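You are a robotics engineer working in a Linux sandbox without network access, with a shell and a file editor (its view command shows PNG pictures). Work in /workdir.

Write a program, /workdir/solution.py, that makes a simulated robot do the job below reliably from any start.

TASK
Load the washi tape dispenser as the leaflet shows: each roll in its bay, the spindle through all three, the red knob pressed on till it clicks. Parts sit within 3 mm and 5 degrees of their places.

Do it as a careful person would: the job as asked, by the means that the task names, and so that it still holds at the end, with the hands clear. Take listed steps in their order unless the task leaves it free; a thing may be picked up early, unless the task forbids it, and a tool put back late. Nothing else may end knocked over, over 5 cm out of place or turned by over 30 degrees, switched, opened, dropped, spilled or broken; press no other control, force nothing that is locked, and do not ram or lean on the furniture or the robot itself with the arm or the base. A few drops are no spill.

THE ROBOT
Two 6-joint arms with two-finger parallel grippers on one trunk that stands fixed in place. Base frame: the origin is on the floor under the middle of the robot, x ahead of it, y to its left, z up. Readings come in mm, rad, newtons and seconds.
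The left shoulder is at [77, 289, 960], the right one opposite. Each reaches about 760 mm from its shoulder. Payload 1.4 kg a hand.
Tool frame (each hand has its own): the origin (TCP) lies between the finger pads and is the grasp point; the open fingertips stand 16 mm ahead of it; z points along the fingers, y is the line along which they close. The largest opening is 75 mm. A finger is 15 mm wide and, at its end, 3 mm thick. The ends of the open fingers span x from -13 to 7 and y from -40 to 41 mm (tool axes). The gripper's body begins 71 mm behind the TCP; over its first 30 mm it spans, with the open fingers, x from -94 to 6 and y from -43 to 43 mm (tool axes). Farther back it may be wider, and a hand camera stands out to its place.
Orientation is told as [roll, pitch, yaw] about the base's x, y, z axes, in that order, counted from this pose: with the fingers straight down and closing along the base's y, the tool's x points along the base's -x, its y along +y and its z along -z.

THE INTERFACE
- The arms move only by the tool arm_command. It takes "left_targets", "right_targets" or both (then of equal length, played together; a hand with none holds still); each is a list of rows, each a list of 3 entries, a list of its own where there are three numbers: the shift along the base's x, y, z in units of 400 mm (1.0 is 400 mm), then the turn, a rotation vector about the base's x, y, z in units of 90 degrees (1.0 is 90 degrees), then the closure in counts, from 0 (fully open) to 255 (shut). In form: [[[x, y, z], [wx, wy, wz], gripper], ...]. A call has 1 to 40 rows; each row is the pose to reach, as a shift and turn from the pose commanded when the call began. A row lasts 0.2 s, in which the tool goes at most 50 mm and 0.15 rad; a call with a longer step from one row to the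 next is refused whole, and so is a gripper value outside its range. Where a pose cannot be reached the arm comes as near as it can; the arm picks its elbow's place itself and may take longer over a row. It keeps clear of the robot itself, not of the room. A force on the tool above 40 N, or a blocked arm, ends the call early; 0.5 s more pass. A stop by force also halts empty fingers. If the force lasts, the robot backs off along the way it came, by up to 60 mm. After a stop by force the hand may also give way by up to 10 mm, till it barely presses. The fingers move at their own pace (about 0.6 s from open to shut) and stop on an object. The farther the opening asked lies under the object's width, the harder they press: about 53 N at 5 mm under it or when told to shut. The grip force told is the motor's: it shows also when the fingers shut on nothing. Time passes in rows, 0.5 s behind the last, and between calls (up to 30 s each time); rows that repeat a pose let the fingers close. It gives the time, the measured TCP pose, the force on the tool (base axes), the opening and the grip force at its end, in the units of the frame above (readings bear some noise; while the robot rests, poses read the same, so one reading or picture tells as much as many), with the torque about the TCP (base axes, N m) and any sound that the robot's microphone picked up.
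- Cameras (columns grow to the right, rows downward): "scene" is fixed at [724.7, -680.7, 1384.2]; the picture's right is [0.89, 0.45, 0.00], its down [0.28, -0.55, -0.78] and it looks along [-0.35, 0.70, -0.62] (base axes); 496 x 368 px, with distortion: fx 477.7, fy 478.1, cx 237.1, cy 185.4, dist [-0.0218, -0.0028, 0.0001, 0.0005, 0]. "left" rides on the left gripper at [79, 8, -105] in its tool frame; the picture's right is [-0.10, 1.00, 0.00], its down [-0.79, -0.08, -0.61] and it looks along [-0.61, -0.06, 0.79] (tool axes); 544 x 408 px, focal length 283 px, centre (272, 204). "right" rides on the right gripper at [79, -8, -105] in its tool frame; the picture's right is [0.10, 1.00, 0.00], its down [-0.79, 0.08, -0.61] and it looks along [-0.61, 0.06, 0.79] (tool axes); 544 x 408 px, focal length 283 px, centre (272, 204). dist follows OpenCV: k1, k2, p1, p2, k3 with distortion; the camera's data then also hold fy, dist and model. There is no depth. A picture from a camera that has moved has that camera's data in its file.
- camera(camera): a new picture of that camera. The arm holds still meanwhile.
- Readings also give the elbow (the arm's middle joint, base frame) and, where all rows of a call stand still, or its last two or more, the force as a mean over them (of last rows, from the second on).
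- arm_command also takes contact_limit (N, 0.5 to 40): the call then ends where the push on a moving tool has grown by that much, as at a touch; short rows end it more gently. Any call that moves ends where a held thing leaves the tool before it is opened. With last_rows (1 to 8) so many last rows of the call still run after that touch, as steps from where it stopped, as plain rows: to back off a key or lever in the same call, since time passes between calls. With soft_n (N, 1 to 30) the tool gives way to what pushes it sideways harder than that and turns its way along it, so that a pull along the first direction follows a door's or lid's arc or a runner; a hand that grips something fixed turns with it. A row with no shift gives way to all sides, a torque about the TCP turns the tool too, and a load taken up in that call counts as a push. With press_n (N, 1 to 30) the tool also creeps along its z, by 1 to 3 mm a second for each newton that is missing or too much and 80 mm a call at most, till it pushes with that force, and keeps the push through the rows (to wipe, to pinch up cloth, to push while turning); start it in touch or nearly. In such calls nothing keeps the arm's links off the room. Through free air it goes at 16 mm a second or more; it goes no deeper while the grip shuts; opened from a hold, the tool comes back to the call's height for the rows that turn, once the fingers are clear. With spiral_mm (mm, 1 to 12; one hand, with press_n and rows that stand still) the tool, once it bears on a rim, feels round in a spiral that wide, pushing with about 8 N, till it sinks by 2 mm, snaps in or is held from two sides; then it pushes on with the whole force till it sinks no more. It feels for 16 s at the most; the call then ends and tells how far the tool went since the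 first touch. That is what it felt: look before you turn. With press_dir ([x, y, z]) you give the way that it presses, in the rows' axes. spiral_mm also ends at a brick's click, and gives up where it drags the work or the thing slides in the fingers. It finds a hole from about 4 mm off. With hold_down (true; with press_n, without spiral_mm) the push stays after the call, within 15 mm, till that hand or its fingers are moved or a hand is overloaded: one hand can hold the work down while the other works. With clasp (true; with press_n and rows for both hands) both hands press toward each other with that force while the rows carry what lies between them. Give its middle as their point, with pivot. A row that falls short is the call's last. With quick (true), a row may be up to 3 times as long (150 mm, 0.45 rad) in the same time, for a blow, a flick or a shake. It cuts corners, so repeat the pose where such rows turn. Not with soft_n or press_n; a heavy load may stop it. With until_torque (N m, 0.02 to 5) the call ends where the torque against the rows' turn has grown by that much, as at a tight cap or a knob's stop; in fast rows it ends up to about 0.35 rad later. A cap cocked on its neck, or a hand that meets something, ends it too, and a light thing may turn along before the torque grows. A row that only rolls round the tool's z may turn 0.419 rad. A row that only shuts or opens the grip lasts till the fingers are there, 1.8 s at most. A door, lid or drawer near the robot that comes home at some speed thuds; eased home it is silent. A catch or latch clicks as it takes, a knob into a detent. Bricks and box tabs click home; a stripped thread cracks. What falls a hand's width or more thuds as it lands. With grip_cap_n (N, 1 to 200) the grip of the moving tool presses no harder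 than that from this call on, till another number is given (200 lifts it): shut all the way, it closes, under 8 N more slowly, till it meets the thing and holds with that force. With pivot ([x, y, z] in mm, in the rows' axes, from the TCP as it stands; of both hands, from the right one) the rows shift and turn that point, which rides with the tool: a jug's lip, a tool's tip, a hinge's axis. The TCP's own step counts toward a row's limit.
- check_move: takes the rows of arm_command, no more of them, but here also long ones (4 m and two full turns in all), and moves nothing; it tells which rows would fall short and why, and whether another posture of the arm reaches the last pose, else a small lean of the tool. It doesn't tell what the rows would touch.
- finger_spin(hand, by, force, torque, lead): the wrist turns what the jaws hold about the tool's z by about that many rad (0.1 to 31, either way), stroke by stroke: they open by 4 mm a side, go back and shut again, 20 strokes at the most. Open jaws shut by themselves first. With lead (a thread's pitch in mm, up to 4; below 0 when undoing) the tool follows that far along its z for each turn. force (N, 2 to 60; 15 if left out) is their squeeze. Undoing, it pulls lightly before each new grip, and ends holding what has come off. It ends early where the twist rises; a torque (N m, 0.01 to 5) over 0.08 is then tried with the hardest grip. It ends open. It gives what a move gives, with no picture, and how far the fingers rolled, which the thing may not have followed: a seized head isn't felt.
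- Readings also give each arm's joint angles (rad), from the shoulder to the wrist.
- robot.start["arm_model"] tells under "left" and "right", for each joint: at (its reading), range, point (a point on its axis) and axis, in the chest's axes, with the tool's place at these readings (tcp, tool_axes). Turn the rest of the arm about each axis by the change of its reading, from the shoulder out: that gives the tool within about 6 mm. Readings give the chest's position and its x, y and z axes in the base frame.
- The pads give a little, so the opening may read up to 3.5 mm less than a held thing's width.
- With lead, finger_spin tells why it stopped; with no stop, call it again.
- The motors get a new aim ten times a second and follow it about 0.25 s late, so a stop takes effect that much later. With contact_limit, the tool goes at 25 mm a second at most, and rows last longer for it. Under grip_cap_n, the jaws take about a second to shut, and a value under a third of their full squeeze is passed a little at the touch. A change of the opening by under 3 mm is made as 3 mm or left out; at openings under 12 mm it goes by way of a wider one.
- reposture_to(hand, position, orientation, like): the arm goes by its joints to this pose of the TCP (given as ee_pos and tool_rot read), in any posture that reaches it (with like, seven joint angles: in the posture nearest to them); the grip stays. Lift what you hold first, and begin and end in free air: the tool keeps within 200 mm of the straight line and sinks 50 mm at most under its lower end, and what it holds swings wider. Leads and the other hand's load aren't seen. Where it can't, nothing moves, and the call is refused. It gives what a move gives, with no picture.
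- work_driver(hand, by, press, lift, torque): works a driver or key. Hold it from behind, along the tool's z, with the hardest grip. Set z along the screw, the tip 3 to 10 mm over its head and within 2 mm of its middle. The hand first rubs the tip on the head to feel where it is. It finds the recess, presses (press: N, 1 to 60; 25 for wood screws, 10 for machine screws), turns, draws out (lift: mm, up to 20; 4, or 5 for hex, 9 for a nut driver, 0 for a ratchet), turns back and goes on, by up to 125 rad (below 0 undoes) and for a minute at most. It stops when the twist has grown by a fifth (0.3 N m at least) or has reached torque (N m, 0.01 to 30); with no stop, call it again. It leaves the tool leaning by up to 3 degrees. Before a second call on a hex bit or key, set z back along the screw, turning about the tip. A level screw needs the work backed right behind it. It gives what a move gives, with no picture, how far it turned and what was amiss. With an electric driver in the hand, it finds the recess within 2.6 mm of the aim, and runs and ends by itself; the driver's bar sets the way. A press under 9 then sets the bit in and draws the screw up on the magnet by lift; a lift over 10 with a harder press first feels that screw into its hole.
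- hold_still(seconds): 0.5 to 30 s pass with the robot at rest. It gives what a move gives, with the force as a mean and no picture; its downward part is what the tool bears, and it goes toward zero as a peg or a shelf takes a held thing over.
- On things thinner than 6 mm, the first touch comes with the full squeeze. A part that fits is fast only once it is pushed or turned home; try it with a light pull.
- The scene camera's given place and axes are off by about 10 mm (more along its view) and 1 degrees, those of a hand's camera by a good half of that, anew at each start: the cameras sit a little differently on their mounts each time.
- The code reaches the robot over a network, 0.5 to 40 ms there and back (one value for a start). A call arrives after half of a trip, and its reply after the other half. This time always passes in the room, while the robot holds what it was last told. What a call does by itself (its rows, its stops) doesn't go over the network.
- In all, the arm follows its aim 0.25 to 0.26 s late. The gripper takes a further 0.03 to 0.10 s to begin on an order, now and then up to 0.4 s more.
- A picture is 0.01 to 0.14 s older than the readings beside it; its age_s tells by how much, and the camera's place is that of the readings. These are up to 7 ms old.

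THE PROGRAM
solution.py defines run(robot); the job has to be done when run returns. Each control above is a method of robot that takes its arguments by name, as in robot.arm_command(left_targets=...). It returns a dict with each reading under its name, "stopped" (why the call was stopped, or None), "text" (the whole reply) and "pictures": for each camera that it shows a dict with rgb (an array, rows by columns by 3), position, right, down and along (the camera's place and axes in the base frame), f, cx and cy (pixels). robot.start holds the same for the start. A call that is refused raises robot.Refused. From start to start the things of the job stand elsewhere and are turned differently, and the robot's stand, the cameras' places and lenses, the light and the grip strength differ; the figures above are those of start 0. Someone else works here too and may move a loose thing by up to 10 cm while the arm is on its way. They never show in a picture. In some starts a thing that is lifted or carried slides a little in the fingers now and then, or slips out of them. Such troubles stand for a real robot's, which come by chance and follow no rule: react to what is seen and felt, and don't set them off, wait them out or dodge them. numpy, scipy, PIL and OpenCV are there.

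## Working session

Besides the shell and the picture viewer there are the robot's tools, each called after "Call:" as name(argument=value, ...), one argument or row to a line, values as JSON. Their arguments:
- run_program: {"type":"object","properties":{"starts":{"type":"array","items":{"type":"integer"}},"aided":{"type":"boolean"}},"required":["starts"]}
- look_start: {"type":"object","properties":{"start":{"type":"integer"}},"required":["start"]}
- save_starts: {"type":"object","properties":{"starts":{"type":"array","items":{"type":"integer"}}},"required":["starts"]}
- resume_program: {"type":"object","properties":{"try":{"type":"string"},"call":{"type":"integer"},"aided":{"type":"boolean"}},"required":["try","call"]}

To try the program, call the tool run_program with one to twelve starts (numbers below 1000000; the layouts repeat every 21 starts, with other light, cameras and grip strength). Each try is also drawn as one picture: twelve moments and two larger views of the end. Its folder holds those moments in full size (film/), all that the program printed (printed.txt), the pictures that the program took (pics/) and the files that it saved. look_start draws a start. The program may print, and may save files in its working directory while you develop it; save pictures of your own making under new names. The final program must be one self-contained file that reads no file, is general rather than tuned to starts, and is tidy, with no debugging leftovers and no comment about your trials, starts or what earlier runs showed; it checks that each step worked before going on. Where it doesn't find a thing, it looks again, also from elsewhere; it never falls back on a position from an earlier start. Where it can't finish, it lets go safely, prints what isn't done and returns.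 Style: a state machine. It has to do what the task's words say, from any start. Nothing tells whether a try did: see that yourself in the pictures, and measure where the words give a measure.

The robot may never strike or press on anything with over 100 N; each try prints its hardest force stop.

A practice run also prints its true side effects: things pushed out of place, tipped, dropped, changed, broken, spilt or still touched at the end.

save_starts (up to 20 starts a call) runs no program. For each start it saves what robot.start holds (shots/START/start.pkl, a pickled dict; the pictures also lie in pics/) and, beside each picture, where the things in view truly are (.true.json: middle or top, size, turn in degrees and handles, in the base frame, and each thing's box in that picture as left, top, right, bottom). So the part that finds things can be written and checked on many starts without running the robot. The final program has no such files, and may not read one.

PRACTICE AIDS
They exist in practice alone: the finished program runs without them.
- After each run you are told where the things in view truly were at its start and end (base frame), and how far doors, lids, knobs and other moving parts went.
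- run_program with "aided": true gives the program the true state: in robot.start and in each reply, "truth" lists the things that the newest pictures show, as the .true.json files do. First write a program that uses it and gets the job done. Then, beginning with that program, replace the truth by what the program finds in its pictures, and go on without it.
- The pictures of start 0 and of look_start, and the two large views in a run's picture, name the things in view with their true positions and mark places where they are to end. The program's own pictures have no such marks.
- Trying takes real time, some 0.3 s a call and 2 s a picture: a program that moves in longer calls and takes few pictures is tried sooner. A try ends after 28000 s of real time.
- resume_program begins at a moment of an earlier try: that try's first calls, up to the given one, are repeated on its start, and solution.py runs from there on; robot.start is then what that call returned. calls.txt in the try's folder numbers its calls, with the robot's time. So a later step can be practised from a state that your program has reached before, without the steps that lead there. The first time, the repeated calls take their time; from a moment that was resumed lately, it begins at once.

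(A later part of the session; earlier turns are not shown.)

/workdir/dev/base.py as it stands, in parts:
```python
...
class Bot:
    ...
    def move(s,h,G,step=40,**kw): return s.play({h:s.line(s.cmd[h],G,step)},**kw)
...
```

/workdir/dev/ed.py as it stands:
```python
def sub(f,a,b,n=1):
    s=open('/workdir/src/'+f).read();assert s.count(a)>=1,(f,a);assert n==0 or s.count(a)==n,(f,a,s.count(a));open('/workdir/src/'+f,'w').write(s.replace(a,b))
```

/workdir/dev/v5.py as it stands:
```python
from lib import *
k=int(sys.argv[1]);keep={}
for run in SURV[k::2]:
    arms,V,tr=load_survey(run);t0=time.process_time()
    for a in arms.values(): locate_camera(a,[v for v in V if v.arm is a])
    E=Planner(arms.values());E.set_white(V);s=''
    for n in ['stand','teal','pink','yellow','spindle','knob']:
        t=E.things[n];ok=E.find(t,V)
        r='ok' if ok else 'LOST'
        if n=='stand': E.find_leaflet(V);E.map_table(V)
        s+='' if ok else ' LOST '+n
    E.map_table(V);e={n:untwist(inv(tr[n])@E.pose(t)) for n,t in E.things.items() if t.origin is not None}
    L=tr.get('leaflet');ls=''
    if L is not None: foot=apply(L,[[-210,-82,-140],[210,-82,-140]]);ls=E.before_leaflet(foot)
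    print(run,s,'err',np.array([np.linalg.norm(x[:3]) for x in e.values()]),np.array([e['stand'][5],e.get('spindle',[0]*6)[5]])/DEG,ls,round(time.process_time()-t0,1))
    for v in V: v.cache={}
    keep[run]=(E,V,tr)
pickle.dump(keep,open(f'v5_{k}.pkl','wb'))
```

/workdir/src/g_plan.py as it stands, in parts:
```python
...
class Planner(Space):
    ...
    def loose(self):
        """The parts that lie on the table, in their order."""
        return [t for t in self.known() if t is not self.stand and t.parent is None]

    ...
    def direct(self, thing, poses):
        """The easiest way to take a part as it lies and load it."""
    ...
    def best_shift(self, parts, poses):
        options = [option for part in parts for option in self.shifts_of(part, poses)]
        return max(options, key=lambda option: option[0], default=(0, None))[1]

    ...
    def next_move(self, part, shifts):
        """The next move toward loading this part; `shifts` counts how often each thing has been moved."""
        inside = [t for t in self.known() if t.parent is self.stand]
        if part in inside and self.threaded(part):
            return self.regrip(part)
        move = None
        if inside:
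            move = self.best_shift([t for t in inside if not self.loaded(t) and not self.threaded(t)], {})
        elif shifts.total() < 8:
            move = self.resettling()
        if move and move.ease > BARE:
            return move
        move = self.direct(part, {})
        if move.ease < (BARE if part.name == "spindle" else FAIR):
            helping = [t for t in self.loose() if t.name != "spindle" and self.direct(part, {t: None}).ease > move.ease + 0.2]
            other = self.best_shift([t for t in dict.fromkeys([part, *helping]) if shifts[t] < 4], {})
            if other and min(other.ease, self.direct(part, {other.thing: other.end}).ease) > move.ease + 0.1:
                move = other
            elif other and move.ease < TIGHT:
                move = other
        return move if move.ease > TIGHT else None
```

```bash
cd /workdir/dev && export OMP_NUM_THREADS=1 OPENBLAS_NUM_THREADS=1 && cat > t.py <<'E'
from ed import sub
sub('g_plan.py','''            helping = [t for t in self.loose() if t.name != "spindle" and self.direct(part, {t: None}).ease > move.ease + 0.2]
            other = self.best_shift([t for t in dict.fromkeys([part, *helping]) if shifts[t] < 4], {})
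''','''            others = [t for t in self.loose() if t is not part and t.name != "spindle"]
            helping = [t for t in others if self.direct(part, {t: None}).ease > move.ease + 0.2]
            other = self.best_shift([t for t in (part, *helping) if shifts[t] < 4], {})
''')
E
python t.py; cd ..; ./build.sh dev/k.py; cat dev/lib.py dev/k.py dev/rec.py dev/dbg.py; cd dev; (python p4.py 'range(0,21,2)' > /tmp/p4a.txt 2>&1 & python p4.py 'range(1,21,2)' > /tmp/p4b.txt 2>&1; wait); cat /tmp/p4a.txt /tmp/p4b.txt
```

```text
2323 solution.py
import os,glob,sys,time,pickle
for _f in sorted(glob.glob('/workdir/src/*.py')): exec(compile(open(_f).read().replace('#D ','' if os.environ.get('D') else '#'),_f,'exec'))
from show import rec,pics,grid,zoom,log
np.set_printoptions(precision=1,suppress=True,linewidth=200)
SURV=[f'007_start{i}' for i in range(12)]+[f'008_start{i}' for i in range(33,42)]
def dots(im,uv,col=(0,255,0),k=1,r=10):
    for p in uv: cv2.circle(im,tuple((((p+.5)*k-.5)*16).astype(int).tolist()),r,col,-1,cv2.LINE_AA,4)
NAMES={'dispenser stand':'stand','teal washi roll':'teal','pink washi roll':'pink','yellow washi roll':'yellow','spindle':'spindle','red end knob':'knob','dispenser leaflet':'leaflet','spindle rest':'rest'}
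def truth(replies):
    d={}
    for r in replies:
        if not isinstance(r,dict): continue
        t=r.get('truth') or []
        if isinstance(t,dict): t=t.get('things',[])
        for x in t:
            n=NAMES.get(x['name'])
            if n:
                M=pose(about(2,x['yaw']*DEG),x['centre'])
                d[n]=M@shift(0,0,-32) if n=='stand' else M@shift(65-HEAD_LENGTH/2,0,0)@pose(about(2,np.pi)) if n=='spindle' else M if n in('leaflet','rest') else pose(FLAT[:3,:3],[*x['centre'][:2],740+x['size'][2]/2])
    return d
def overlay(v,items,k=1,others=()):
    im=cv2.resize(v.image.astype(np.uint8),None,fx=k,fy=k,interpolation=cv2.INTER_CUBIC)
    for j,(s,M) in enumerate(items):
        p,uv,n,l=v.outline(s,M,[*others,*[(a,b,0) for i,(a,b) in enumerate(items) if i!=j]]);dots(im,uv,[(0,255,0),(255,0,255),(0,0,255),(0,0,255),(0,0,255),(0,255,255)][j%6],k,6 if k==1 else 10)
    return im
def load_survey(run):
    R=rec(run);st=R[0][2];arms={h:Arm(st,h) for h in HANDS};V=[]
    for n,k,r in R[1:]:
        if n=='camera': V.append(View(r['pictures'][k['camera']],arms[k['camera']],arms.values()))
        else:
            for a in arms.values(): a.read(r)
    return arms,V,truth([r for n,k,r in R])

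def worlds():
    K={**pickle.load(open('/workdir/dev/v5_0.pkl','rb')),**pickle.load(open('/workdir/dev/v5_1.pkl','rb'))};out={}
    for run in SURV:
        E,V,tr=K[run];T=E.things
        for n in T:
            if T[n].origin is None: E.lay(T[n],tr[n],3,.1)
        sp=E.pose(T['spindle']);E.rest=pose(about(2,heading(sp)),[*apply(sp,[[50.5,0,0]])[0,:2],E.table])
        out[int(run[9:])%21]=E
    for E in out.values(): E.shyness=0.0
    return out
exec(open('/workdir/dev/dbg.py').read());STATE['out']=sys.stdout
class End(Exception): pass
class Replay:
    class Refused(Exception): pass
    def __init__(s,run,upto=9999):
        from PIL import Image
        s.R=rec(run);s.start=s.R[0][2];s.i=0;s.upto=upto;s.files=[f for f in sorted(glob.glob(f'/workdir/runs/{run}/pics/*.png'),key=lambda f:int(os.path.basename(f).split('_')[0])) if '/000_' not in f][-sum(x[0]=='camera' for x in s.R):];s.k=0;s.Image=Image
    def __getattr__(s,n):
        def call(**k):
            s.i+=1;STATE['calls']=s.i
            if s.i>=min(len(s.R),s.upto+1): raise End()
            m,kk,r=s.R[s.i]
            if m!=n or (n=='camera' and k!=kk): print('DIVERGED at',s.i,n,m);raise End()
            if n=='camera':
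                r['pictures'][k['camera']]['rgb']=np.array(s.Image.open(s.files[s.k]).convert('RGB'));s.k+=1;STATE['pics']=s.k
            return r
        return call
def replay(run,upto=9999,show=(),k=1,quiet=True,crop=None,cols=3):
    """replays with the run's own solution.py; overlays at these call numbers"""
    src=open(f'/workdir/runs/{run}/solution.py').read();g={'__name__':'sol'};exec(compile(src,run,'exec'),g)
    R=Replay(run,upto);job=g['Job'](R);ims=[];g['STATE']['out']=open(os.devnull,'w') if quiet else sys.stdout;g['STATE'].update(keep=0,dir='/tmp')
    g['print']=lambda *a,**k: None if quiet or k.get('file') not in (None,sys.stdout) else print(*a,**k)
    old=job.look
    def look(*a,**kw):
        g['STATE']['calls']=R.i;out=old(*a,**kw)
        if R.i in show:
            for v in job.views:
                w=job.world;im=overlay(v,[(t.solid,inv(v.camera())@w.pose(t)) for t in w.known()],k,w.covers(v)[:4])
                cv2.putText(im,f'{R.i} {v.arm.hand}',(4,16),0,.55,(0,255,255),2);ims.append(im)
        return out
    job.look=look
    try: job.run()
    except End: pass
    if ims: grid(ims,cols)
    return job,g
def raw(run,calls,cols=3,k=1):
    R=rec(run);P=Replay(run);idx=[i for i,x in enumerate(R) if x[0]=='camera'];ims=[]
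    for c in calls:
        im=cv2.resize(np.array(P.Image.open(P.files[idx.index(c)]).convert('RGB')),None,fx=k,fy=k,interpolation=cv2.INTER_CUBIC);cv2.putText(im,f'{c} {R[c][1]["camera"]}',(4,16),0,.55,(0,255,255),2);ims.append(im)
    grid(ims,cols)

def first_start(run):
    for f in sorted(glob.glob('/workdir/runs/*_%s/rec.pkl'%run.split('_')[1]))[::-1]:
        st=pickle.load(open(f,'rb'))[2]
        if len(st['pictures'])>2 and st['t']==0: return st
def stream(path):
    with open(path,'rb') as f:
        while True:
            try: yield pickle.load(f)
            except EOFError: return
class Looks:
    def __init__(s,run):
        if '_' not in run or 'start' not in run: run=os.path.basename(glob.glob(f'/workdir/runs/{run.split("_")[0]}_start{run.split("_")[1] if "_" in run else "*"}')[0])
        s.run=run;s.P=Replay(run);s.L=list(stream(f'/workdir/runs/{run}/looks.pkl'));s.cams=[(k['camera'],r['pictures'][k['camera']]) for n,k,r in s.P.R if n=='camera']
        s.arms=[Arm(s.P.start if len(s.P.start['pictures'])>2 and 'arm_model' in s.P.start else first_start(run),h) for h in HANDS];s.w=Planner(s.arms);s.by={l['call']:l for l in s.L}
    def set(s,S):
        w=s.w;w.x,w.P=S['x'].copy(),S['P'].copy();ref={None:None,'stand':w.stand,**{a.hand:a for a in s.arms}}
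        for a in s.arms:
            d=S['arms'][a.hand];a.q,a.width,a.mount,a.white=d['q'],d['width'],d['mount'],d['white'];w.last_q[a]=d['last'];a.error=w.x[w.slots[a]]
        for n,(p,o) in S['things'].items(): w.things[n].parent,w.things[n].origin=ref[p],o
    def view(s,i):
        h,p=s.cams[i];return View({**p,'rgb':np.array(s.P.Image.open(s.P.files[i]).convert('RGB'))},s.arms[HANDS.index(h)],s.arms)
    def load(s,l,when='before'):
        l=s.by[l] if isinstance(l,int) else l;s.set(l[when]);n=len(l['hands']);return [s.view(i) for i in range(l['pic']-n,l['pic'])]
    def ims(s,calls,k=1,when='after',hands='lr'):
        out=[]
        for c in calls:
            for v in s.load(c,when):
                if v.arm.hand[0] in hands: out.append(draw(s.w,v,k,f'{s.run} {c} {v.arm.hand}'))
        return out
def draw(w,v,k=1,text=''):
    im=overlay(v,[(t.solid,inv(v.camera())@w.pose(t)) for t in w.known()],k,w.covers(v)[:4]);cv2.putText(im,text,(4,16),0,.5,(0,255,255),2);return im
STATE['keep']=1


class _Rec:
    def __init__(s,robot):
        import pickle
        s._r=robot;s.start=robot.start;s.Refused=robot.Refused;s._f=open('rec.pkl','wb');s._p=pickle;s._put('start',{},robot.start)
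    def _put(s,n,k,r):
        if n=='camera': r={**r,'pictures':{c:{a:b for a,b in p.items() if a!='rgb'} for c,p in r['pictures'].items()}}
        s._p.dump((n,k,r),s._f);s._f.flush()
    def __getattr__(s,n):
        def call(**k):
            STATE['calls']+=1;STATE['pics']+=n=='camera'
            try: r=getattr(s._r,n)(**k)
            except s.Refused as e: s._put(n,k,('refused',str(e)));raise
            extra=[l for l in r['text'].split('\n') if not l.startswith(('t:','left_','right_','left joints','right joints','chest','stops so far'))] if n!='camera' else []
            if extra: say('TEXT',extra)
            s._put(n,k,r);return r
        return call
_run=run
def run(robot):
    import pickle,time
    t0=time.process_time()
    try: _run(_Rec(robot))
    finally: pickle.dump(LOG,open('follow.pkl','wb'));say('end cpu %.0f pics %d'%(time.process_time()-t0,STATE['pics']))


LOG=[];STATE={'calls':0,'pics':0,'out':None,'truth':{},'hook':None}
np.set_printoptions(precision=1,suppress=True,linewidth=200)
def say(*a):
    if STATE['out'] is None: STATE['out']=open('log.txt','w')
    print('%3d'%STATE['calls'],*a,file=STATE['out'],flush=True)
def note_track(job,view,thing,score):
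    if STATE['hook']: STATE['hook'](job,view,thing,score)
    if score is not None: say('    pic',STATE['pics'],view.arm.hand[0],thing.name,'%.2f'%score,'LOW' if score<.5 else '')
def report(job):
    w=job.world
    say('world',' '.join('%s(%d,%d,%d|%d)'%(t.name[:3],*w.pose(t)[:3,3],heading(w.pose(t))/DEG) for t in w.known()),'table %.1f'%w.table)
def checkpoint(job,tag=''):
    import sys;sys.path.insert(0,'/workdir/dev');import keep
    if STATE.get('keep'): keep.dump(job,'state_%03d.pkl'%STATE['calls'],globals());say('CHECKPOINT',tag)
def restore(robot,run,call):
    import sys;sys.path.insert(0,'/workdir/dev');import keep
    job=keep.load('/workdir/runs/%s/state_%03d.pkl'%(run,call),globals());job.robot=robot;STATE['calls']=call
    return job
def snap(job):
    w=job.world
    return dict(x=w.x.copy(),P=w.P.copy(),things={n:(getattr(t.parent,'hand',getattr(t.parent,'name',None)),t.origin) for n,t in w.things.items()},
      arms={a.hand:dict(q=a.q,width=a.width,mount=a.mount,white=getattr(a,'white',None),last=w.last_q[a]) for a in job.arms})
def note_look(job,before,things):
    import pickle
    r=dict(call=STATE['calls'],pic=STATE['pics'],hands=[v.arm.hand for v in job.views],things=[t.name for t in things],before=before,after=snap(job))
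    with open(STATE.get('dir','.')+'/looks.pkl','ab') as f: pickle.dump(r,f)
def note_state(job,state):
    m=job.move;n=state.__name__
    say('== STATE',n,*([m.thing.name,m.arm.hand,round(m.ease,1),'load' if m.loads else m.end[:2,3]] if n=='fetch' else []));checkpoint(job,n)
0: (543,-86,-52) tea:l0.9 pin:l0.8 yel:l1.5 spi:r1.7 [knob l1.7 (440,-100,0)] kno:l2.1 back 1.9 room 0.58 room 0.49 15s
2: (509,125,-50) tea:l2.1 pin:l1.5 yel:l1.5 spi:r1.8 [knob r1.0 (500,20,0)] kno:l2.1 back 1.9 room 0.46 room 0.39 9s
4: (558,-26,-58) [stand r1.7 (520,-20,-40)] tea:l2.2 pin:l1.5 yel:l1.5 spi:r1.6 kno:l2.1 back 1.8 room 0.37 room 0.37 9s
6: (573,-170,-19) [stand r1.7 (540,-160,-59)] tea:l0.7 pin:l0.9 yel:l1.4 spi:r1.9 kno:l2.2 back 2.0 room 0.81 room 0.52 9s
8: (508,47,-55) [stand l1.7 (460,60,-59)] tea:r0.9 pin:r1.1 yel:l1.5 spi:r2.1 kno:l2.2 back 2.1 room 0.44 room 0.46 9s
10: (580,-94,-2) [stand r1.4 (600,-20,-80)] tea:l2.2 pin:l0.9 yel:l0.8 spi:r1.8 kno:l2.2 back 2.0 room 0.20 room 0.37 6s
12: (551,-63,-41) [stand r1.7 (540,-60,-50)] tea:l1.0 pin:l1.5 yel:l1.4 spi:r1.8 [knob r1.7 (460,-100,0)] kno:l2.0 back 1.9 room 0.59 room 0.45 19s
14: (540,64,-170) [yellow r1.7 (460,140,0)] [stand l1.7 (540,60,-70)] tea:l1.3 pin:l1.5 yel:l1.5 spi:r1.4 kno:l2.1 back 2.0 room 0.23 room 0.46 13s
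16: (507,16,-53) [stand l1.7 (500,0,-40)] tea:l2.1 pin:l1.5 yel:l1.5 spi:r1.8 [knob r1.7 (480,-80,0)] kno:l2.1 back 1.9 room 0.31 room 0.45 19s
18: (552,-11,-44) [stand r1.7 (480,80,-50)] tea:l2.2 pin:l1.5 yel:l1.5 spi:r1.9 kno:l2.2 back 1.9 room 0.39 room 0.52 10s
20: (552,0,-42) [stand r1.7 (540,0,-50)] tea:l0.8 pin:l1.5 yel:l1.5 spi:r1.7 [knob r1.7 (480,-100,0)] kno:l2.0 back 1.9 room 0.48 room 0.45 21s
1: (507,-32,-38) [stand r1.7 (500,-60,-40)] tea:l2.2 pin:l1.5 yel:l1.5 spi:r1.8 [knob r1.7 (420,0,0)] kno:l2.2 back 1.9 room 0.38 room 0.46 22s
3: (590,20,-61) [stand l1.7 (560,40,-59)] tea:l1.1 pin:l1.5 yel:l1.5 spi:r1.6 kno:l2.1 back 1.9 room 0.44 room 0.42 9s
5: (562,-11,139) [stand r1.7 (520,-20,-149)] [stand l1.7 (520,-20,-59)] tea:l1.0 pin:l1.5 yel:l1.5 spi:r2.0 kno:l2.0 back 2.0 room 0.63 room 0.57 19s
7: (596,91,145) [teal l1.7 (400,200,0)] [stand r1.7 (560,120,165)] [stand l1.7 (540,180,-50)] tea:l2.1 pin:l0.7 yel:l1.5 spi:r1.4 kno:l2.1 back 1.7 room 0.32 room 0.30 20s
9: (544,-22,-91) tea:r2.1 pin:l1.5 yel:r1.5 spi:r0.8 kno:l1.7 back 1.9 room 0.15 room 0.26 7s
11: (579,-43,-34) [yellow l1.7 (380,-40,0)] [stand r1.7 (520,-20,-40)] tea:l2.2 pin:l1.5 yel:l1.5 spi:r1.6 kno:l2.2 back 1.8 room 0.36 room 0.37 19s
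13: (547,71,40) [stand l1.7 (480,80,-40)] tea:l0.7 pin:l1.5 yel:l1.5 spi:r1.7 kno:l2.2 back 1.9 room 0.26 room 0.48 8s
15: (540,62,134) [stand l1.2 (480,100,0)] [stand r1.7 (480,100,-50)] tea:l0.7 pin:l1.5 yel:l1.5 spi:r1.9 kno:l2.2 back 1.9 room 0.51 room 0.57 17s
17: (564,-46,-87) [stand r1.7 (560,-40,-90)] tea:r0.7 pin:l1.5 yel:r2.1 spi:r2.2 kno:l2.0 back 2.0 room 0.19 room 0.33 8s
19: (572,45,-49) [stand l1.7 (540,20,-50)] tea:l1.0 pin:l1.5 yel:l1.5 spi:r1.7 kno:l1.8 back 1.8 room 0.53 room 0.42 9s
```

```bash
cd /workdir && cat src/a_geom.py src/b_arm.py
```

```text
from collections import Counter
from contextlib import suppress
from dataclasses import dataclass
from functools import cache

import cv2
import numpy as np
from scipy.sparse.csgraph import dijkstra
from scipy.spatial import ConvexHull
from scipy.spatial.distance import cdist
from scipy.spatial.transform import Rotation

DEG = np.pi / 180
HANDS = ("left", "right")
UP = np.array([0.0, 0.0, 1.0])
FINGERS_DOWN = np.diag([-1.0, 1.0, -1.0])


# ---------------------------------------------------------------- geometry

def unit(v):
    v = np.asarray(v, float)
    return v / np.linalg.norm(v)


def wrap(angle):
    return (angle + np.pi) % (2 * np.pi) - np.pi


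def rot(vector):
    return cv2.Rodrigues(np.asarray(vector, float))[0]


def rotvec(R):
    return Rotation.from_matrix(R).as_rotvec()


def about(axis, angle):
    """Rotations about axis 0, 1 or 2; the angle may be an array."""
    angle = np.asarray(angle, float)
    i, j = (axis + 1) % 3, (axis + 2) % 3
    R = np.zeros(angle.shape + (3, 3))
    R[..., axis, axis] = 1
    R[..., i, i] = R[..., j, j] = np.cos(angle)
    R[..., j, i] = np.sin(angle)
    R[..., i, j] = -R[..., j, i]
    return R


def pose(R=np.eye(3), p=(0, 0, 0)):
    R, p = np.asarray(R, float), np.asarray(p, float)
    M = np.zeros(np.broadcast_shapes(R.shape[:-2], p.shape[:-1]) + (4, 4))
    M[..., :3, :3], M[..., :3, 3], M[..., 3, 3] = R, p, 1
    return M


def shift(x, y, z):
    return pose(p=(x, y, z))


def inv(M):
    Rt = np.swapaxes(M[..., :3, :3], -1, -2)
    return pose(Rt, -(Rt @ M[..., :3, 3:])[..., 0])


def apply(M, points):
    return np.asarray(points, float) @ np.swapaxes(M[..., :3, :3], -1, -2) + M[..., None, :3, 3]


def twist(d):
    return pose(rot(d[3:]), d[:3])


def untwist(M):
    return np.r_[M[:3, 3], rotvec(M[:3, :3])]


def gap(A, B):
    """Distance and angle between two poses."""
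    d = untwist(inv(A) @ B)
    return np.linalg.norm(d[:3]), np.linalg.norm(d[3:])


def heading(M):
    return np.arctan2(M[..., 1, 0], M[..., 0, 0])


def line(A, B, step, turn=0.1):
    """Poses on the straight way from A (left out) to B."""
    w, d = rotvec(B[:3, :3] @ A[:3, :3].T), B[:3, 3] - A[:3, 3]
    n = max(1, int(np.ceil(max(np.linalg.norm(d) / step, np.linalg.norm(w) / turn))))
    return np.array([pose(rot(w * t) @ A[:3, :3], A[:3, 3] + d * t) for t in np.arange(1, n + 1) / n])


def circle(radius, n, first=0.0, last=None):
    t = np.linspace(first, first + 2 * np.pi if last is None else last, n, endpoint=last is not None)
    return radius * np.c_[np.cos(t), np.sin(t)]


def circling(A, B, radius, nod, turns=2):
    """Poses from A to B that circle round the straight way, while their x nods round it too."""
    t = np.arange(1, 12 * turns + 1) / (12 * turns)
    rounds = np.sqrt(np.sin(np.pi * t).clip(min=0))[:, None] * np.tile(circle(1, 12), (turns, 1))
    return [A @ twist(untwist(inv(A) @ B) * k) @ twist([0, *radius * c, 0, *nod * c]) for k, c in zip(t, rounds)]


def above(tool, height):
    """The tool's pose lifted as steeply as it can be without a shift across the fingers."""
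    return pose(p=height * unit(UP - tool[:3, 1] * tool[2, 1])) @ tool


def between(at, marks, rows):
    """Rows of numbers, interpolated."""
    return np.array([np.interp(at, marks, column) for column in np.transpose(rows)]).T


def spun(M, y):
    """The pose turned about its x till its y lies as near as it can to this direction."""
    z = unit(np.cross(M[:3, 0], y))
    return pose(np.c_[M[:3, 0], np.cross(z, M[:3, 0]), z], M[:3, 3])


def hand_turn(azimuth, tilt, roll=0.0):
    """Tool rotation whose camera faces `azimuth`. A positive tilt lowers the camera's side of the
    hand, a negative one the far side; roll leans the hand about the level line along `azimuth`."""
    return about(2, azimuth) @ about(0, roll) @ about(1, -np.asarray(tilt, float)) @ FINGERS_DOWN


# ---------------------------------------------------------------- arms

ROW = 0.2                                   # seconds
FAST, SLOW, GENTLE = 130.0, 45.0, 14.0      # mm/s


def closure_for(width):
    return int(round(255 * (1 - np.clip(width, 0, 75) / 75)))


class Stopped(Exception):
    """A move ended early."""


class Barred(Stopped):
    """The robot left part of a move out, to keep clear of itself."""


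class Arm:
    """Kinematics of one arm, its estimated errors and what its joints' friction has shown."""

    JOINTS = [0, 1, 3, 4, 5, 6]
    FRICTION = np.array([3.5, 12.5, 10.5, 10, 6, 5]) * 1e-3     # half the dead band, rad
    STIFFNESS = np.array([80, 80, 80, 10, 10, 10]) * 1e3        # N mm/rad
    WORKSPACE = shift(500, 0, 750)

    def __init__(self, start, hand):
        model = start["arm_model"][hand]
        self.hand, self.side = hand, 1 if hand == "left" else -1
        chest = pose(np.array(start["chest axes"]).T, start["chest position"])
        point = apply(chest, np.array(model["point"])[self.JOINTS])
        tcp = apply(chest, [model["tcp"]])[0]
        self.limits = np.array(model["range"])[self.JOINTS]
        at = np.array(model["at"])[self.JOINTS]
        self.base = np.r_[point[0, :2], point[1, 2]]
        plane = (point - self.base) @ about(2, -self.side * at[0])
        self.shoulder = plane[1, 0]
        self.upper = np.linalg.norm(plane[2] - plane[1])
        fore = (plane[3] - plane[2]) @ about(1, at[1] + at[2])
        self.fore, self.bend = np.hypot(fore[0], fore[2]), np.arctan2(fore[0], fore[2])
        along = about(1, at[1:4].sum() - np.pi)[:, 2]
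        self.neck = (plane[3] - plane[4]) @ along
        wrist = point[3] - about(2, -self.side * at[0]) @ along * self.neck
        self.offset = np.array(model["tool_axes"]) @ chest[:3, :3].T @ (tcp - wrist)

        self.error = np.zeros(18)                           # joint zeros, base, tool
        self.friction, self.bias = self.FRICTION, np.zeros(6)   # half width and middle of the dead band
        self.push, self.push_point = np.zeros(3), np.zeros(3)   # force in the base's axes, at a point of the tool
        self.closure = 0
        self.moves_since_stop = np.inf
        self.read(start)
        self.aim = self.q.copy()
        self.mount = self.given_mount = inv(self.reading) @ picture_pose(start["pictures"][hand])

    def read(self, reply):
        h = self.hand
        R = Rotation.from_euler("xyz", reply[h + "_tool_rot"]).as_matrix() @ FINGERS_DOWN
        self.reading = pose(R, reply[h + "_ee_pos"])
        self.q = self.motor_joints(self.reading)
        self.width = reply[h + "_gripper_width"]
        self.force = np.array(reply[h + "_wrist_force"])

    def links(self, q):
        """Elbow, both ends of the forearm, wrist, the motor that stands out from it, and the tool's pose."""
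        q = np.asarray(q)
        yaw, pitch = about(2, -self.side * q[..., 0]), q[..., 1:4].sum(-1) - np.pi

        def leaning(angle):
            return (yaw @ about(1, angle))[..., 2]
        elbow = self.base + yaw[..., 0] * self.shoulder + leaning(q[..., 1]) * self.upper
        end = elbow + leaning(q[..., 1] + q[..., 2] + self.bend) * self.fore
        heel = end - leaning(q[..., 1] + q[..., 2]) * self.fore * np.cos(self.bend)
        wrist = end - leaning(pitch) * self.neck
        R = yaw @ about(1, pitch)
        motor = wrist + 58 * R[..., 0]
        R = R @ about(0, self.side * (q[..., 4] - np.pi / 2)) @ about(2, self.side * q[..., 5]) @ FINGERS_DOWN
        return elbow, heel, end, wrist, motor, pose(R, wrist + R @ self.offset)

    def motor_pose(self, q):
        return self.links(q)[-1]

    def motor_joints(self, M):
        """Joint angles for tool poses as the motors tell them; beyond reach the elbow is out of range."""
        wrist = M[..., :3, 3] - M[..., :3, :3] @ self.offset - self.base
        yaw = np.arctan2(wrist[..., 1], wrist[..., 0])
        R = about(2, -yaw) @ M[..., :3, :3] @ FINGERS_DOWN
        pitch = np.arctan2(R[..., 0, 2], R[..., 2, 2])
        x = np.hypot(wrist[..., 0], wrist[..., 1]) - self.shoulder + self.neck * np.sin(pitch)
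        z = wrist[..., 2] + self.neck * np.cos(pitch)
        c = (x * x + z * z - self.upper ** 2 - self.fore ** 2) / (2 * self.upper * self.fore)
        knee = np.arccos(np.clip(c, -1, 1))
        q2 = np.arctan2(x, z) - np.arctan2(self.fore * np.sin(knee), self.upper + self.fore * np.cos(knee))
        q3 = knee - self.bend - np.maximum(c - 1, 0)
        q5 = np.pi / 2 - self.side * np.arcsin(np.clip(R[..., 1, 2], -1, 1))
        q6 = self.side * np.arctan2(R[..., 1, 0], R[..., 1, 1])
        return np.stack([-self.side * yaw, q2, q3, wrap(pitch + np.pi - q2 - q3), q5, q6], -1)

    def frames(self, error):
        return self.WORKSPACE @ twist(error[6:12]) @ inv(self.WORKSPACE), twist(error[12:])

    def tool(self, q=None, error=None):
        """Where the hand truly is at these motor angles."""
        error = self.error if error is None else error
        base, tip = self.frames(error)
        return base @ self.motor_pose((self.q if q is None else q) + error[:6]) @ tip

    def limbs(self, q):
        """Frames at the end of the forearm and at the wrist, with x along it and toward the motor."""
        heel, end, wrist, motor = apply(self.frames(self.error)[0], self.links(q + self.error[:6])[1:5])
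        y = about(2, -self.side * q[0])[:, 1]
        return [spun(pose(np.c_[unit(b - a), y, y], a), y) for a, b in ((end, heel), (wrist, motor))]

    def joints(self, M):
        base, tip = self.frames(self.error)
        return self.motor_joints(inv(base) @ M @ inv(tip)) - self.error[:6]

    def room(self, q):
        """How far the joints keep from their limits and from the outstretched arm, in rad."""
        low = np.maximum(self.limits[:, 0], [-9, -9, 0.55, -9, 0.3, -9])
        high = np.minimum(self.limits[:, 1], [9, 9, 9, 9, np.pi - 0.3, 9])
        return np.minimum(q - low, high - q).min(-1)

    def strain(self, q, push, point):
        """How far the commands have to lead the joints for this point of the tool to push with this force."""
        places = apply(self.motor_pose(q[..., None, :] + 1e-5 * np.eye(7, 6)), [point])[..., 0, :]
        work = (places * push[..., None, :]).sum(-1)
        return (work[..., :6] - work[..., 6:]) / 1e-5 / self.STIFFNESS

    def timed(self, path):
        """The path from the present posture on, and the length up to each of its points in mm."""
        path = np.vstack([self.q, path])
        steps = np.maximum(np.linalg.norm(np.diff(self.motor_pose(path)[:, :3, 3], axis=0), axis=1),
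                           170 * np.abs(np.diff(path, axis=0)).max(1))
        return path, np.r_[0, np.cumsum(steps + 1e-6)]

    def aims(self, path, push):
        """Commands that make the joints follow the path. Each leads its joint by the dead band, and the
        last lies in the middle of the band, where the joint stops creeping. Also tells how each last moved."""
        at, way, out = self.q, np.zeros(6), []
        for q, force in zip(path, np.linspace(self.push, push, len(path) + 1)[1:]):
            moves = np.abs(q - at) > 5e-4
            way, at = np.where(moves, np.sign(q - at), way), np.where(moves, q, at)
            rest = at + self.bias + (self.strain(at, force, self.push_point) if force.any() else 0)
            out.append(rest + way * self.friction)
        self.push = push
        return out + [out[-1]] * 2 + [rest], way

    def learn(self, goal, way, far):
        """Note how far from their goal the joints came to rest. After a stop, that tells where the command is."""
        wanted = self.motor_pose(goal)
        if self.moves_since_stop < 4 and far:
            self.moves_since_stop += 1
            off = np.r_[(self.reading - wanted)[:3, 3], untwist(inv(wanted) @ self.reading)[3:]] / self.moves_since_stop
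            self.aim = self.motor_joints(shift(*off[:3]) @ self.motor_pose(self.aim) @ pose(rot(off[3:])))
        elif gap(self.reading, wanted)[0] < 12:
            miss = (goal - self.q).clip(-0.02, 0.02) * np.abs(way)
            self.bias = self.bias + miss * 0.3
            self.friction = np.clip(self.friction + way * miss * (0.1 if far else 0.2), 0.5 * self.FRICTION, 1.6 * self.FRICTION)


class Body:
    """Moves the arms by their joints."""

    def __init__(self, robot):
        self.robot = robot
        self.arms = self.left, self.right = [Arm(robot.start, h) for h in HANDS]
        self.heard = ""

    def send(self, aims):
        """Play joint commands, given for one arm or both."""
        count = max(map(len, aims.values()))
        aims = {arm: np.array([arm.aim, *aims.get(arm, [arm.aim] * count)]) for arm in self.arms}
        steps = np.max([[max(d / 45, w / 0.135) for d, w in map(gap, M[:-1], M[1:])]
                        for M in (arm.motor_pose(a) for arm, a in aims.items())], 0)
        times = np.concatenate([i + np.arange(1, n + 1) / n for i, n in enumerate(steps.astype(int) + 1)])
        for first in range(0, len(times), 40):
            rows, ends = {}, {}
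            for arm, a in aims.items():
                q = between(times[first:first + 40], np.arange(len(a)), a)
                M, now = arm.motor_pose(q), arm.motor_pose(arm.aim)
                shifts, turns = (M[:, :3, 3] - now[:3, 3]) / 400, rotvec(M[:, :3, :3] @ now[:3, :3].T) / (np.pi / 2)
                rows[arm.hand + "_targets"] = [[s, w, arm.closure] for s, w in zip(shifts.tolist(), turns.tolist())]
                ends[arm] = q[-1]
            reply = self.take_in(self.robot.arm_command(**rows))
            stop = reply["stopped"] or next((row for row in reply["text"].splitlines() if "out of reach" in row), None)
            if stop:
                self.take_in(self.robot.hold_still(seconds=1))
                for arm in self.arms:
                    arm.aim, arm.push, arm.moves_since_stop = arm.q, np.zeros(3), 0
                raise (Stopped if reply["stopped"] else Barred)(stop)
            for arm in self.arms:
                arm.aim = ends[arm]

    def take_in(self, reply):
        self.heard += "".join(row for row in reply["text"].splitlines() if row.startswith("heard"))
        for arm in self.arms:
            arm.read(reply)
        return reply

    def follow(self, paths, speed, pushes=None, rows=1, free=True):
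        """Take one arm or both along paths of joint angles, at this mean speed in mm/s. The force
        that a hand pushes with changes evenly to its new value. Only free moves are learnt from."""
        timed = {arm: arm.timed(path) for arm, path in paths.items()}
        for arm, (_, length) in timed.items():
            arm.bias = arm.bias * np.exp(-free * length[-1] / 50)       # it holds only near where it was learnt
        rows = max(rows, int(max(length[-1] for _, length in timed.values()) / speed / ROW) + 1)
        t = np.arange(1, rows + 1) / rows
        share = t - 0.1 * np.sin(2 * np.pi * t)
        plans = {arm: arm.aims(between(share * length[-1], length, path), (pushes or {}).get(arm, arm.push))
                 for arm, (path, length) in timed.items()}
        self.send({arm: aims for arm, (aims, _) in plans.items()})
        for arm, (path, length) in timed.items():
            #D LOG.append(('follow',arm.hand,path[0],path[-1],arm.q,plans[arm][1],arm.bias.copy(),arm.friction.copy(),length[-1],speed,free,arm.push))
            if free:
                arm.learn(path[-1], plans[arm][1], length[-1] > 15)

    def bear(self, pushes):
        """Change the forces that the hands push with, where they are."""
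        self.follow({arm: [arm.q] for arm in pushes}, GENTLE, pushes, rows=5, free=False)

    def surge(self, gain):
        """Have both hands push so many times harder for a moment."""
        pulse = (gain - 1) * np.array([0.5, 1, 1, 0.5, 0])
        self.send({arm: arm.aim + np.outer(pulse, arm.strain(arm.q, arm.push, arm.push_point)) for arm in self.arms})

    def set_fingers(self, arm, width):
        arm.closure = closure_for(width)
        self.send({arm: [arm.aim] * 2})
```

```bash
cd /workdir/dev && export OMP_NUM_THREADS=1 OPENBLAS_NUM_THREADS=1; ls /tmp/src_027; grep -n "def prospect" -A14 /tmp/src_027/g_plan.py; for r in ../runs/027_*; do echo $r $(grep "STATE fetch" $r/log.txt | awk '{printf "%s:%s%s ", $5, substr($6,1,1), $7}'); done; (python v5.py 0 > /tmp/v5a.txt 2>&1 & python v5.py 1 > /tmp/v5b.txt 2>&1; wait); cat /tmp/v5a.txt /tmp/v5b.txt
```

```text
a_geom.py
b_arm.py
c_solid.py
d_view.py
e_world.py
f_scene.py
g_plan.py
h_work.py
i_job.py
357:    def prospect(self, poses):
358-        """Zero if all parts can be loaded one after the other with ease, else less."""
359-        poses, total = dict(poses), 0
360-        for part in (t for t in self.loose() if self.where(t, poses) is not None):
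361-            ease = self.direct(part, poses).ease
362-            total -= (0.3 * np.clip(GOOD + 0.3 - ease, 0, 1.5) + (ease < FAIR)) * (3 if part.name == "spindle" else 1)
363-            poses[part] = None
364-        return total
365-
366-    def free_places(self, thing, M, poses):
367-        """Places on the table for a thing that is turned like one of the poses M, with the room round each."""
368-        spots = GRID[::5, ::5].reshape(-1, 2)
369-        spots = spots[(look_up(self.inland, spots) > (52 if thing is self.stand else 42)) & (look_up(self.open, spots) > 40)]
370-        places = (pose(p=np.c_[spots, np.full(len(spots), self.table)])[:, None] @ M).reshape(-1, 4, 4)
371-        room = self.room_round(thing, places, poses)
../runs/027_start66 stand:l1.7 stand:l1.7 teal:l2.0 pink:l1.4 yellow:l1.2 spindle:r1.5 knob:l2.2
../runs/027_start70 teal:l1.7 stand:r1.3 stand:l1.7 stand:l1.7 teal:l1.0 pink:l0.7 yellow:l1.4 spindle:r1.8 knob:l1.5
../runs/027_start75 stand:r1.7 teal:l0.9 pink:l1.4 yellow:l1.3 spindle:r1.6 knob:r1.7 knob:l2.0
../runs/027_start76 stand:l1.7 stand:l1.7 teal:l0.6 pink:l1.3 yellow:l1.4 spindle:r1.9 knob:l1.7
../runs/027_start77 yellow:r1.7 stand:l1.7 teal:l0.9 pink:l1.2 yellow:l1.2 spindle:r1.3 knob:l1.7
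../runs/027_start78 stand:l1.7 stand:l1.3 stand:l1.7 stand:l1.7 teal:l0.7 pink:l1.6 yellow:l1.4 spindle:r1.8 knob:l2.1
../runs/027_start79 stand:l1.7 teal:l1.6 pink:l1.1 yellow:l1.5 spindle:r1.7 knob:r1.7 knob:l1.7 knob:l1.7 knob:l0.5 knob:l0.3
../runs/027_start80 teal:r0.6 pink:l1.5 yellow:r1.9 spindle:r2.2 knob:l1.7
../runs/027_start81 stand:r1.7 stand:r1.7 teal:l1.6 pink:l1.6 yellow:l1.4 spindle:r1.5 knob:l1.7
../runs/027_start82 stand:l1.7 stand:r1.7 teal:l0.9 teal:l2.2 pink:l1.4 yellow:l1.3 spindle:r1.6 knob:l1.8
../runs/027_start83 teal:l0.8 stand:r1.7 teal:l0.7 pink:l1.4 yellow:l1.5 spindle:r1.6 knob:r1.7 knob:l1.9
../runs/027_start84 teal:l0.9 pink:l0.8 yellow:l1.4 spindle:r1.7 knob:l1.7 knob:l1.7 knob:l2.1
007_start0  err [4.4 4.3 4.1 5.8 5.8 5. ] [-0.1  0.3] [4.5 4.5] 12.4
007_start2  err [2.5 4.4 2.7 3.7 2.3 2.5] [ 0.2 -0.5] [11.3  4.4] 14.0
007_start4  err [2.6 2.8 3.4 2.3 2.3 3.3] [-0.4 -0.1] [9.2 2.3] 12.1
007_start6  err [4.9 4.9 5.1 4.1 3.9 4. ] [-0.5  0. ] [8.9 8.9] 13.0
007_start8  err [2.6 3.9 2.  3.8 2.  4. ] [-0.2  0.1] [12.1 -1.7] 12.8
007_start10  err [5.1 5.6 5.5 5.2 5.  6.4] [0.5 0.3]  13.3
008_start33  err [4.8 4.8 4.8 5.4 6.1 5.8] [-0.4 -0.2] [5.2 5.2] 12.1
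008_start35  err [5.3 5.9 6.  6.4 5.2 5.2] [0.1 0.3] [1.1 8. ] 12.0
008_start37  err [1.2 3.1 3.7 4.8 2.8 1.8] [-0.3  0. ] [11.5  4.6] 12.3
008_start39  err [4.  5.3 4.9 5.2 5.3 6. ] [-0.   0.1] [6.6 6.6] 12.0
008_start41  err [3.5 5.  7.  4.2 4.2 3.6] [0.4 0.3] [3.4 3.4] 13.4
007_start1  err [3.6 4.9 4.  4.1 4.1 3.8] [-0.5  0.5] [1.7 1.7] 14.6
007_start3  err [5.9 4.7 5.9 4.6 5.1 4.8] [-0.4  0. ] [12. 12.] 14.1
007_start5  err [2.3 2.  2.  2.  2.8 2.3] [-0.5 -0.1] [8.5 8.5] 12.5
007_start7  err [11.3 10.8 11.  10.6 10.4 10.1] [-0.1 -0.6] [16.5  9.6] 12.3
007_start9  err [5.5 7.3 7.1 7.5 5.3 7.3] [-0.3  0.2] [10.2  3.3] 13.3
007_start11  err [7.6 6.8 6.7 7.4 8.4 6.6] [0.1 0.2] [11.9  5. ] 11.5
008_start34  err [3.8 4.5 5.4 4.  2.4 4.8] [-0.1 -0.2] [13.5  6.6] 10.8
008_start36  err [9.8 9.4 9.  9.1 9.7 8.7] [ 0.3 -0.4] [17.9 11. ] 10.8
008_start38  err [4.1 5.4 3.  3.6 4.6 4.1] [-0.4 -0.8] [ 8.8 -4.9] 14.2
008_start40  err [6.3 6.4 6.7 6.5 8.2 6.3] [-0.1  0.3] [15.3  8.4] 13.6
```

Call:
run_program(
  starts=[79,82,66,85,86,87],
)

```text
start 79: the program ran to its end; ended at 493 s after 305 calls; force stops 0; side effects: none; picture: runs/028_start79/film.png
truly, at the start (base frame, mm): dispenser stand middle [508.0, 17.0, 772.0], turned -53.0 degrees; teal washi roll middle [445.0, 131.0, 750.0], turned -125.0 degrees; pink washi roll middle [386.0, 177.0, 748.0], turned -131.0 degrees; yellow washi roll middle [280.0, 9.0, 753.0], turned 57.0 degrees; spindle middle [574.0, -175.0, 764.0], turned -47.0 degrees; red end knob middle [629.0, -130.0, 749.0], turned 56.0 degrees; dispenser leaflet middle [625.0, 139.0, 880.0], turned -47.0 degrees
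truly, at the end (base frame, mm): dispenser stand middle [504.0, -1.0, 772.0], turned -41.0 degrees; teal washi roll middle [489.0, 23.0, 783.0], turned 49.0 degrees; pink washi roll middle [508.0, 7.0, 783.0], turned -131.0 degrees; yellow washi roll middle [528.0, -10.0, 783.0], turned 49.0 degrees; spindle middle [512.0, 4.0, 783.0], turned -131.0 degrees; red end knob middle [464.0, 45.0, 783.0], turned -131.0 degrees; spindle rest middle [578.0, -180.0, 752.0], turned -47.0 degrees; dispenser leaflet middle [625.0, 139.0, 880.0], turned -47.0 degrees
fetch: the knob isn't where it was expected

start 82: the program ran to its end; ended at 471 s after 291 calls; force stops 0; side effects: none; picture: runs/028_start82/film.png
truly, at the start (base frame, mm): dispenser stand middle [572.0, 46.0, 772.0], turned -49.0 degrees; teal washi roll middle [414.0, 177.0, 750.0], turned 179.0 degrees; pink washi roll middle [337.0, 96.0, 748.0], turned -144.0 degrees; yellow washi roll middle [419.0, 47.0, 753.0], turned 70.0 degrees; spindle middle [490.0, -83.0, 764.0], turned -41.0 degrees; red end knob middle [497.0, 149.0, 749.0], turned 178.0 degrees; spindle rest middle [494.0, -87.0, 752.0], turned -41.0 degrees
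truly, at the end (base frame, mm): dispenser stand middle [538.0, 1.0, 772.0], turned -50.0 degrees; teal washi roll middle [527.0, 27.0, 783.0], turned -140.0 degrees; pink washi roll middle [544.0, 8.0, 783.0], turned -140.0 degrees; yellow washi roll middle [560.0, -12.0, 783.0], turned -140.0 degrees; spindle middle [546.0, 5.0, 783.0], turned -140.0 degrees; red end knob middle [506.0, 53.0, 783.0], turned -140.0 degrees; spindle rest middle [494.0, -87.0, 752.0], turned -40.0 degrees; dispenser leaflet middle [677.0, 159.0, 880.0], turned -46.0 degrees
fetch: the stand isn't where it was expected

start 66: the program ran to its end; ended at 517 s after 324 calls; force stops 0; side effects: none; picture: runs/028_start66/film.png
truly, at the start (base frame, mm): dispenser stand middle [587.0, 23.0, 772.0], turned -61.0 degrees; teal washi roll middle [354.0, 124.0, 750.0], turned -56.0 degrees; pink washi roll middle [433.0, 220.0, 748.0], turned -170.0 degrees; yellow washi roll middle [374.0, 30.0, 753.0], turned -135.0 degrees; spindle middle [517.0, -74.0, 764.0], turned -56.0 degrees; red end knob middle [448.0, 3.0, 749.0], turned -129.0 degrees; dispenser leaflet middle [652.0, 200.0, 880.0], turned -45.0 degrees; spindle rest middle [521.0, -79.0, 752.0], turned -56.0 degrees
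truly, at the end (base frame, mm): dispenser stand middle [518.0, 42.0, 772.0], turned -40.0 degrees; teal washi roll middle [504.0, 67.0, 783.0], turned -130.0 degrees; pink washi roll middle [523.0, 51.0, 783.0], turned -130.0 degrees; yellow washi roll middle [543.0, 33.0, 783.0], turned 50.0 degrees; spindle middle [526.0, 47.0, 783.0], turned -130.0 degrees; red end knob middle [478.0, 88.0, 783.0], turned 50.0 degrees; spindle rest middle [520.0, -80.0, 752.0], turned -57.0 degrees; dispenser leaflet middle [652.0, 200.0, 880.0], turned -45.0 degrees
fetch: the teal isn't where it was expected

start 85: the program ran to its end; ended at 445 s after 268 calls; force stops 0; side effects: none; picture: runs/028_start85/film.png
truly, at the start (base frame, mm): dispenser stand middle [508.0, -29.0, 772.0], turned -38.0 degrees; teal washi roll middle [352.0, 34.0, 750.0], turned -59.0 degrees; pink washi roll middle [379.0, 129.0, 748.0], turned 174.0 degrees; yellow washi roll middle [381.0, -64.0, 753.0], turned -102.0 degrees; spindle middle [464.0, -190.0, 764.0], turned -52.0 degrees; red end knob middle [607.0, -107.0, 749.0], turned -175.0 degrees; spindle rest middle [468.0, -194.0, 752.0], turned -52.0 degrees; dispenser leaflet middle [637.0, 71.0, 880.0], turned -43.0 degrees
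truly, at the end (base frame, mm): dispenser stand middle [498.0, -58.0, 772.0], turned -40.0 degrees; teal washi roll middle [482.0, -33.0, 783.0], turned 50.0 degrees; pink washi roll middle [502.0, -49.0, 783.0], turned -130.0 degrees; yellow washi roll middle [522.0, -66.0, 783.0], turned 50.0 degrees; spindle middle [506.0, -53.0, 783.0], turned -130.0 degrees; red end knob middle [457.0, -12.0, 783.0], turned -130.0 degrees; spindle rest middle [467.0, -195.0, 752.0], turned -53.0 degrees; dispenser leaflet middle [637.0, 71.0, 880.0], turned -43.0 degrees

start 86: the program ran to its end; ended at 447 s after 272 calls; force stops 0; side effects: none; picture: runs/028_start86/film.png
truly, at the start (base frame, mm): dispenser stand middle [510.0, 124.0, 772.0], turned -51.0 degrees; teal washi roll middle [275.0, 114.0, 750.0], turned 42.0 degrees; pink washi roll middle [432.0, 57.0, 748.0], turned 37.0 degrees; yellow washi roll middle [363.0, 145.0, 753.0], turned -105.0 degrees; spindle middle [532.0, -48.0, 764.0], turned -47.0 degrees; red end knob middle [644.0, 26.0, 749.0], turned 21.0 degrees; dispenser leaflet middle [617.0, 235.0, 880.0], turned -45.0 degrees; spindle rest middle [536.0, -52.0, 752.0], turned -47.0 degrees
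truly, at the end (base frame, mm): dispenser stand middle [509.0, 125.0, 772.0], turned -51.0 degrees; teal washi roll middle [499.0, 152.0, 783.0], turned -141.0 degrees; pink washi roll middle [515.0, 132.0, 783.0], turned 39.0 degrees; yellow washi roll middle [531.0, 112.0, 783.0], turned 39.0 degrees; spindle middle [518.0, 129.0, 783.0], turned -141.0 degrees; red end knob middle [478.0, 178.0, 783.0], turned 39.0 degrees; dispenser leaflet middle [617.0, 235.0, 880.0], turned -45.0 degrees; spindle rest middle [536.0, -52.0, 752.0], turned -47.0 degrees
fetch: the teal isn't where it was expected

start 87: the program ran to its end; ended at 467 s after 293 calls; force stops 0; side effects: none; picture: runs/028_start87/film.png
truly, at the start (base frame, mm): dispenser stand middle [587.0, 23.0, 772.0], turned -61.0 degrees; teal washi roll middle [354.0, 124.0, 750.0], turned -56.0 degrees; pink washi roll middle [433.0, 219.0, 748.0], turned -170.0 degrees; yellow washi roll middle [374.0, 30.0, 753.0], turned -135.0 degrees; spindle middle [517.0, -75.0, 764.0], turned -56.0 degrees; red end knob middle [448.0, 3.0, 749.0], turned -129.0 degrees; spindle rest middle [521.0, -80.0, 752.0], turned -56.0 degrees; dispenser leaflet middle [652.0, 200.0, 880.0], turned -45.0 degrees
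truly, at the end (base frame, mm): dispenser stand middle [499.0, 61.0, 772.0], turned -39.0 degrees; teal washi roll middle [484.0, 85.0, 783.0], turned 51.0 degrees; pink washi roll middle [503.0, 69.0, 783.0], turned -129.0 degrees; yellow washi roll middle [523.0, 52.0, 783.0], turned 51.0 degrees; spindle middle [506.0, 66.0, 783.0], turned -129.0 degrees; red end knob middle [457.0, 106.0, 783.0], turned 51.0 degrees; spindle rest middle [520.0, -80.0, 752.0], turned -55.0 degrees; dispenser leaflet middle [652.0, 200.0, 880.0], turned -45.0 degrees
fetch: stopped in row 7 (left hand): the held thing left the tool; the commanded pose is now the measured one
```

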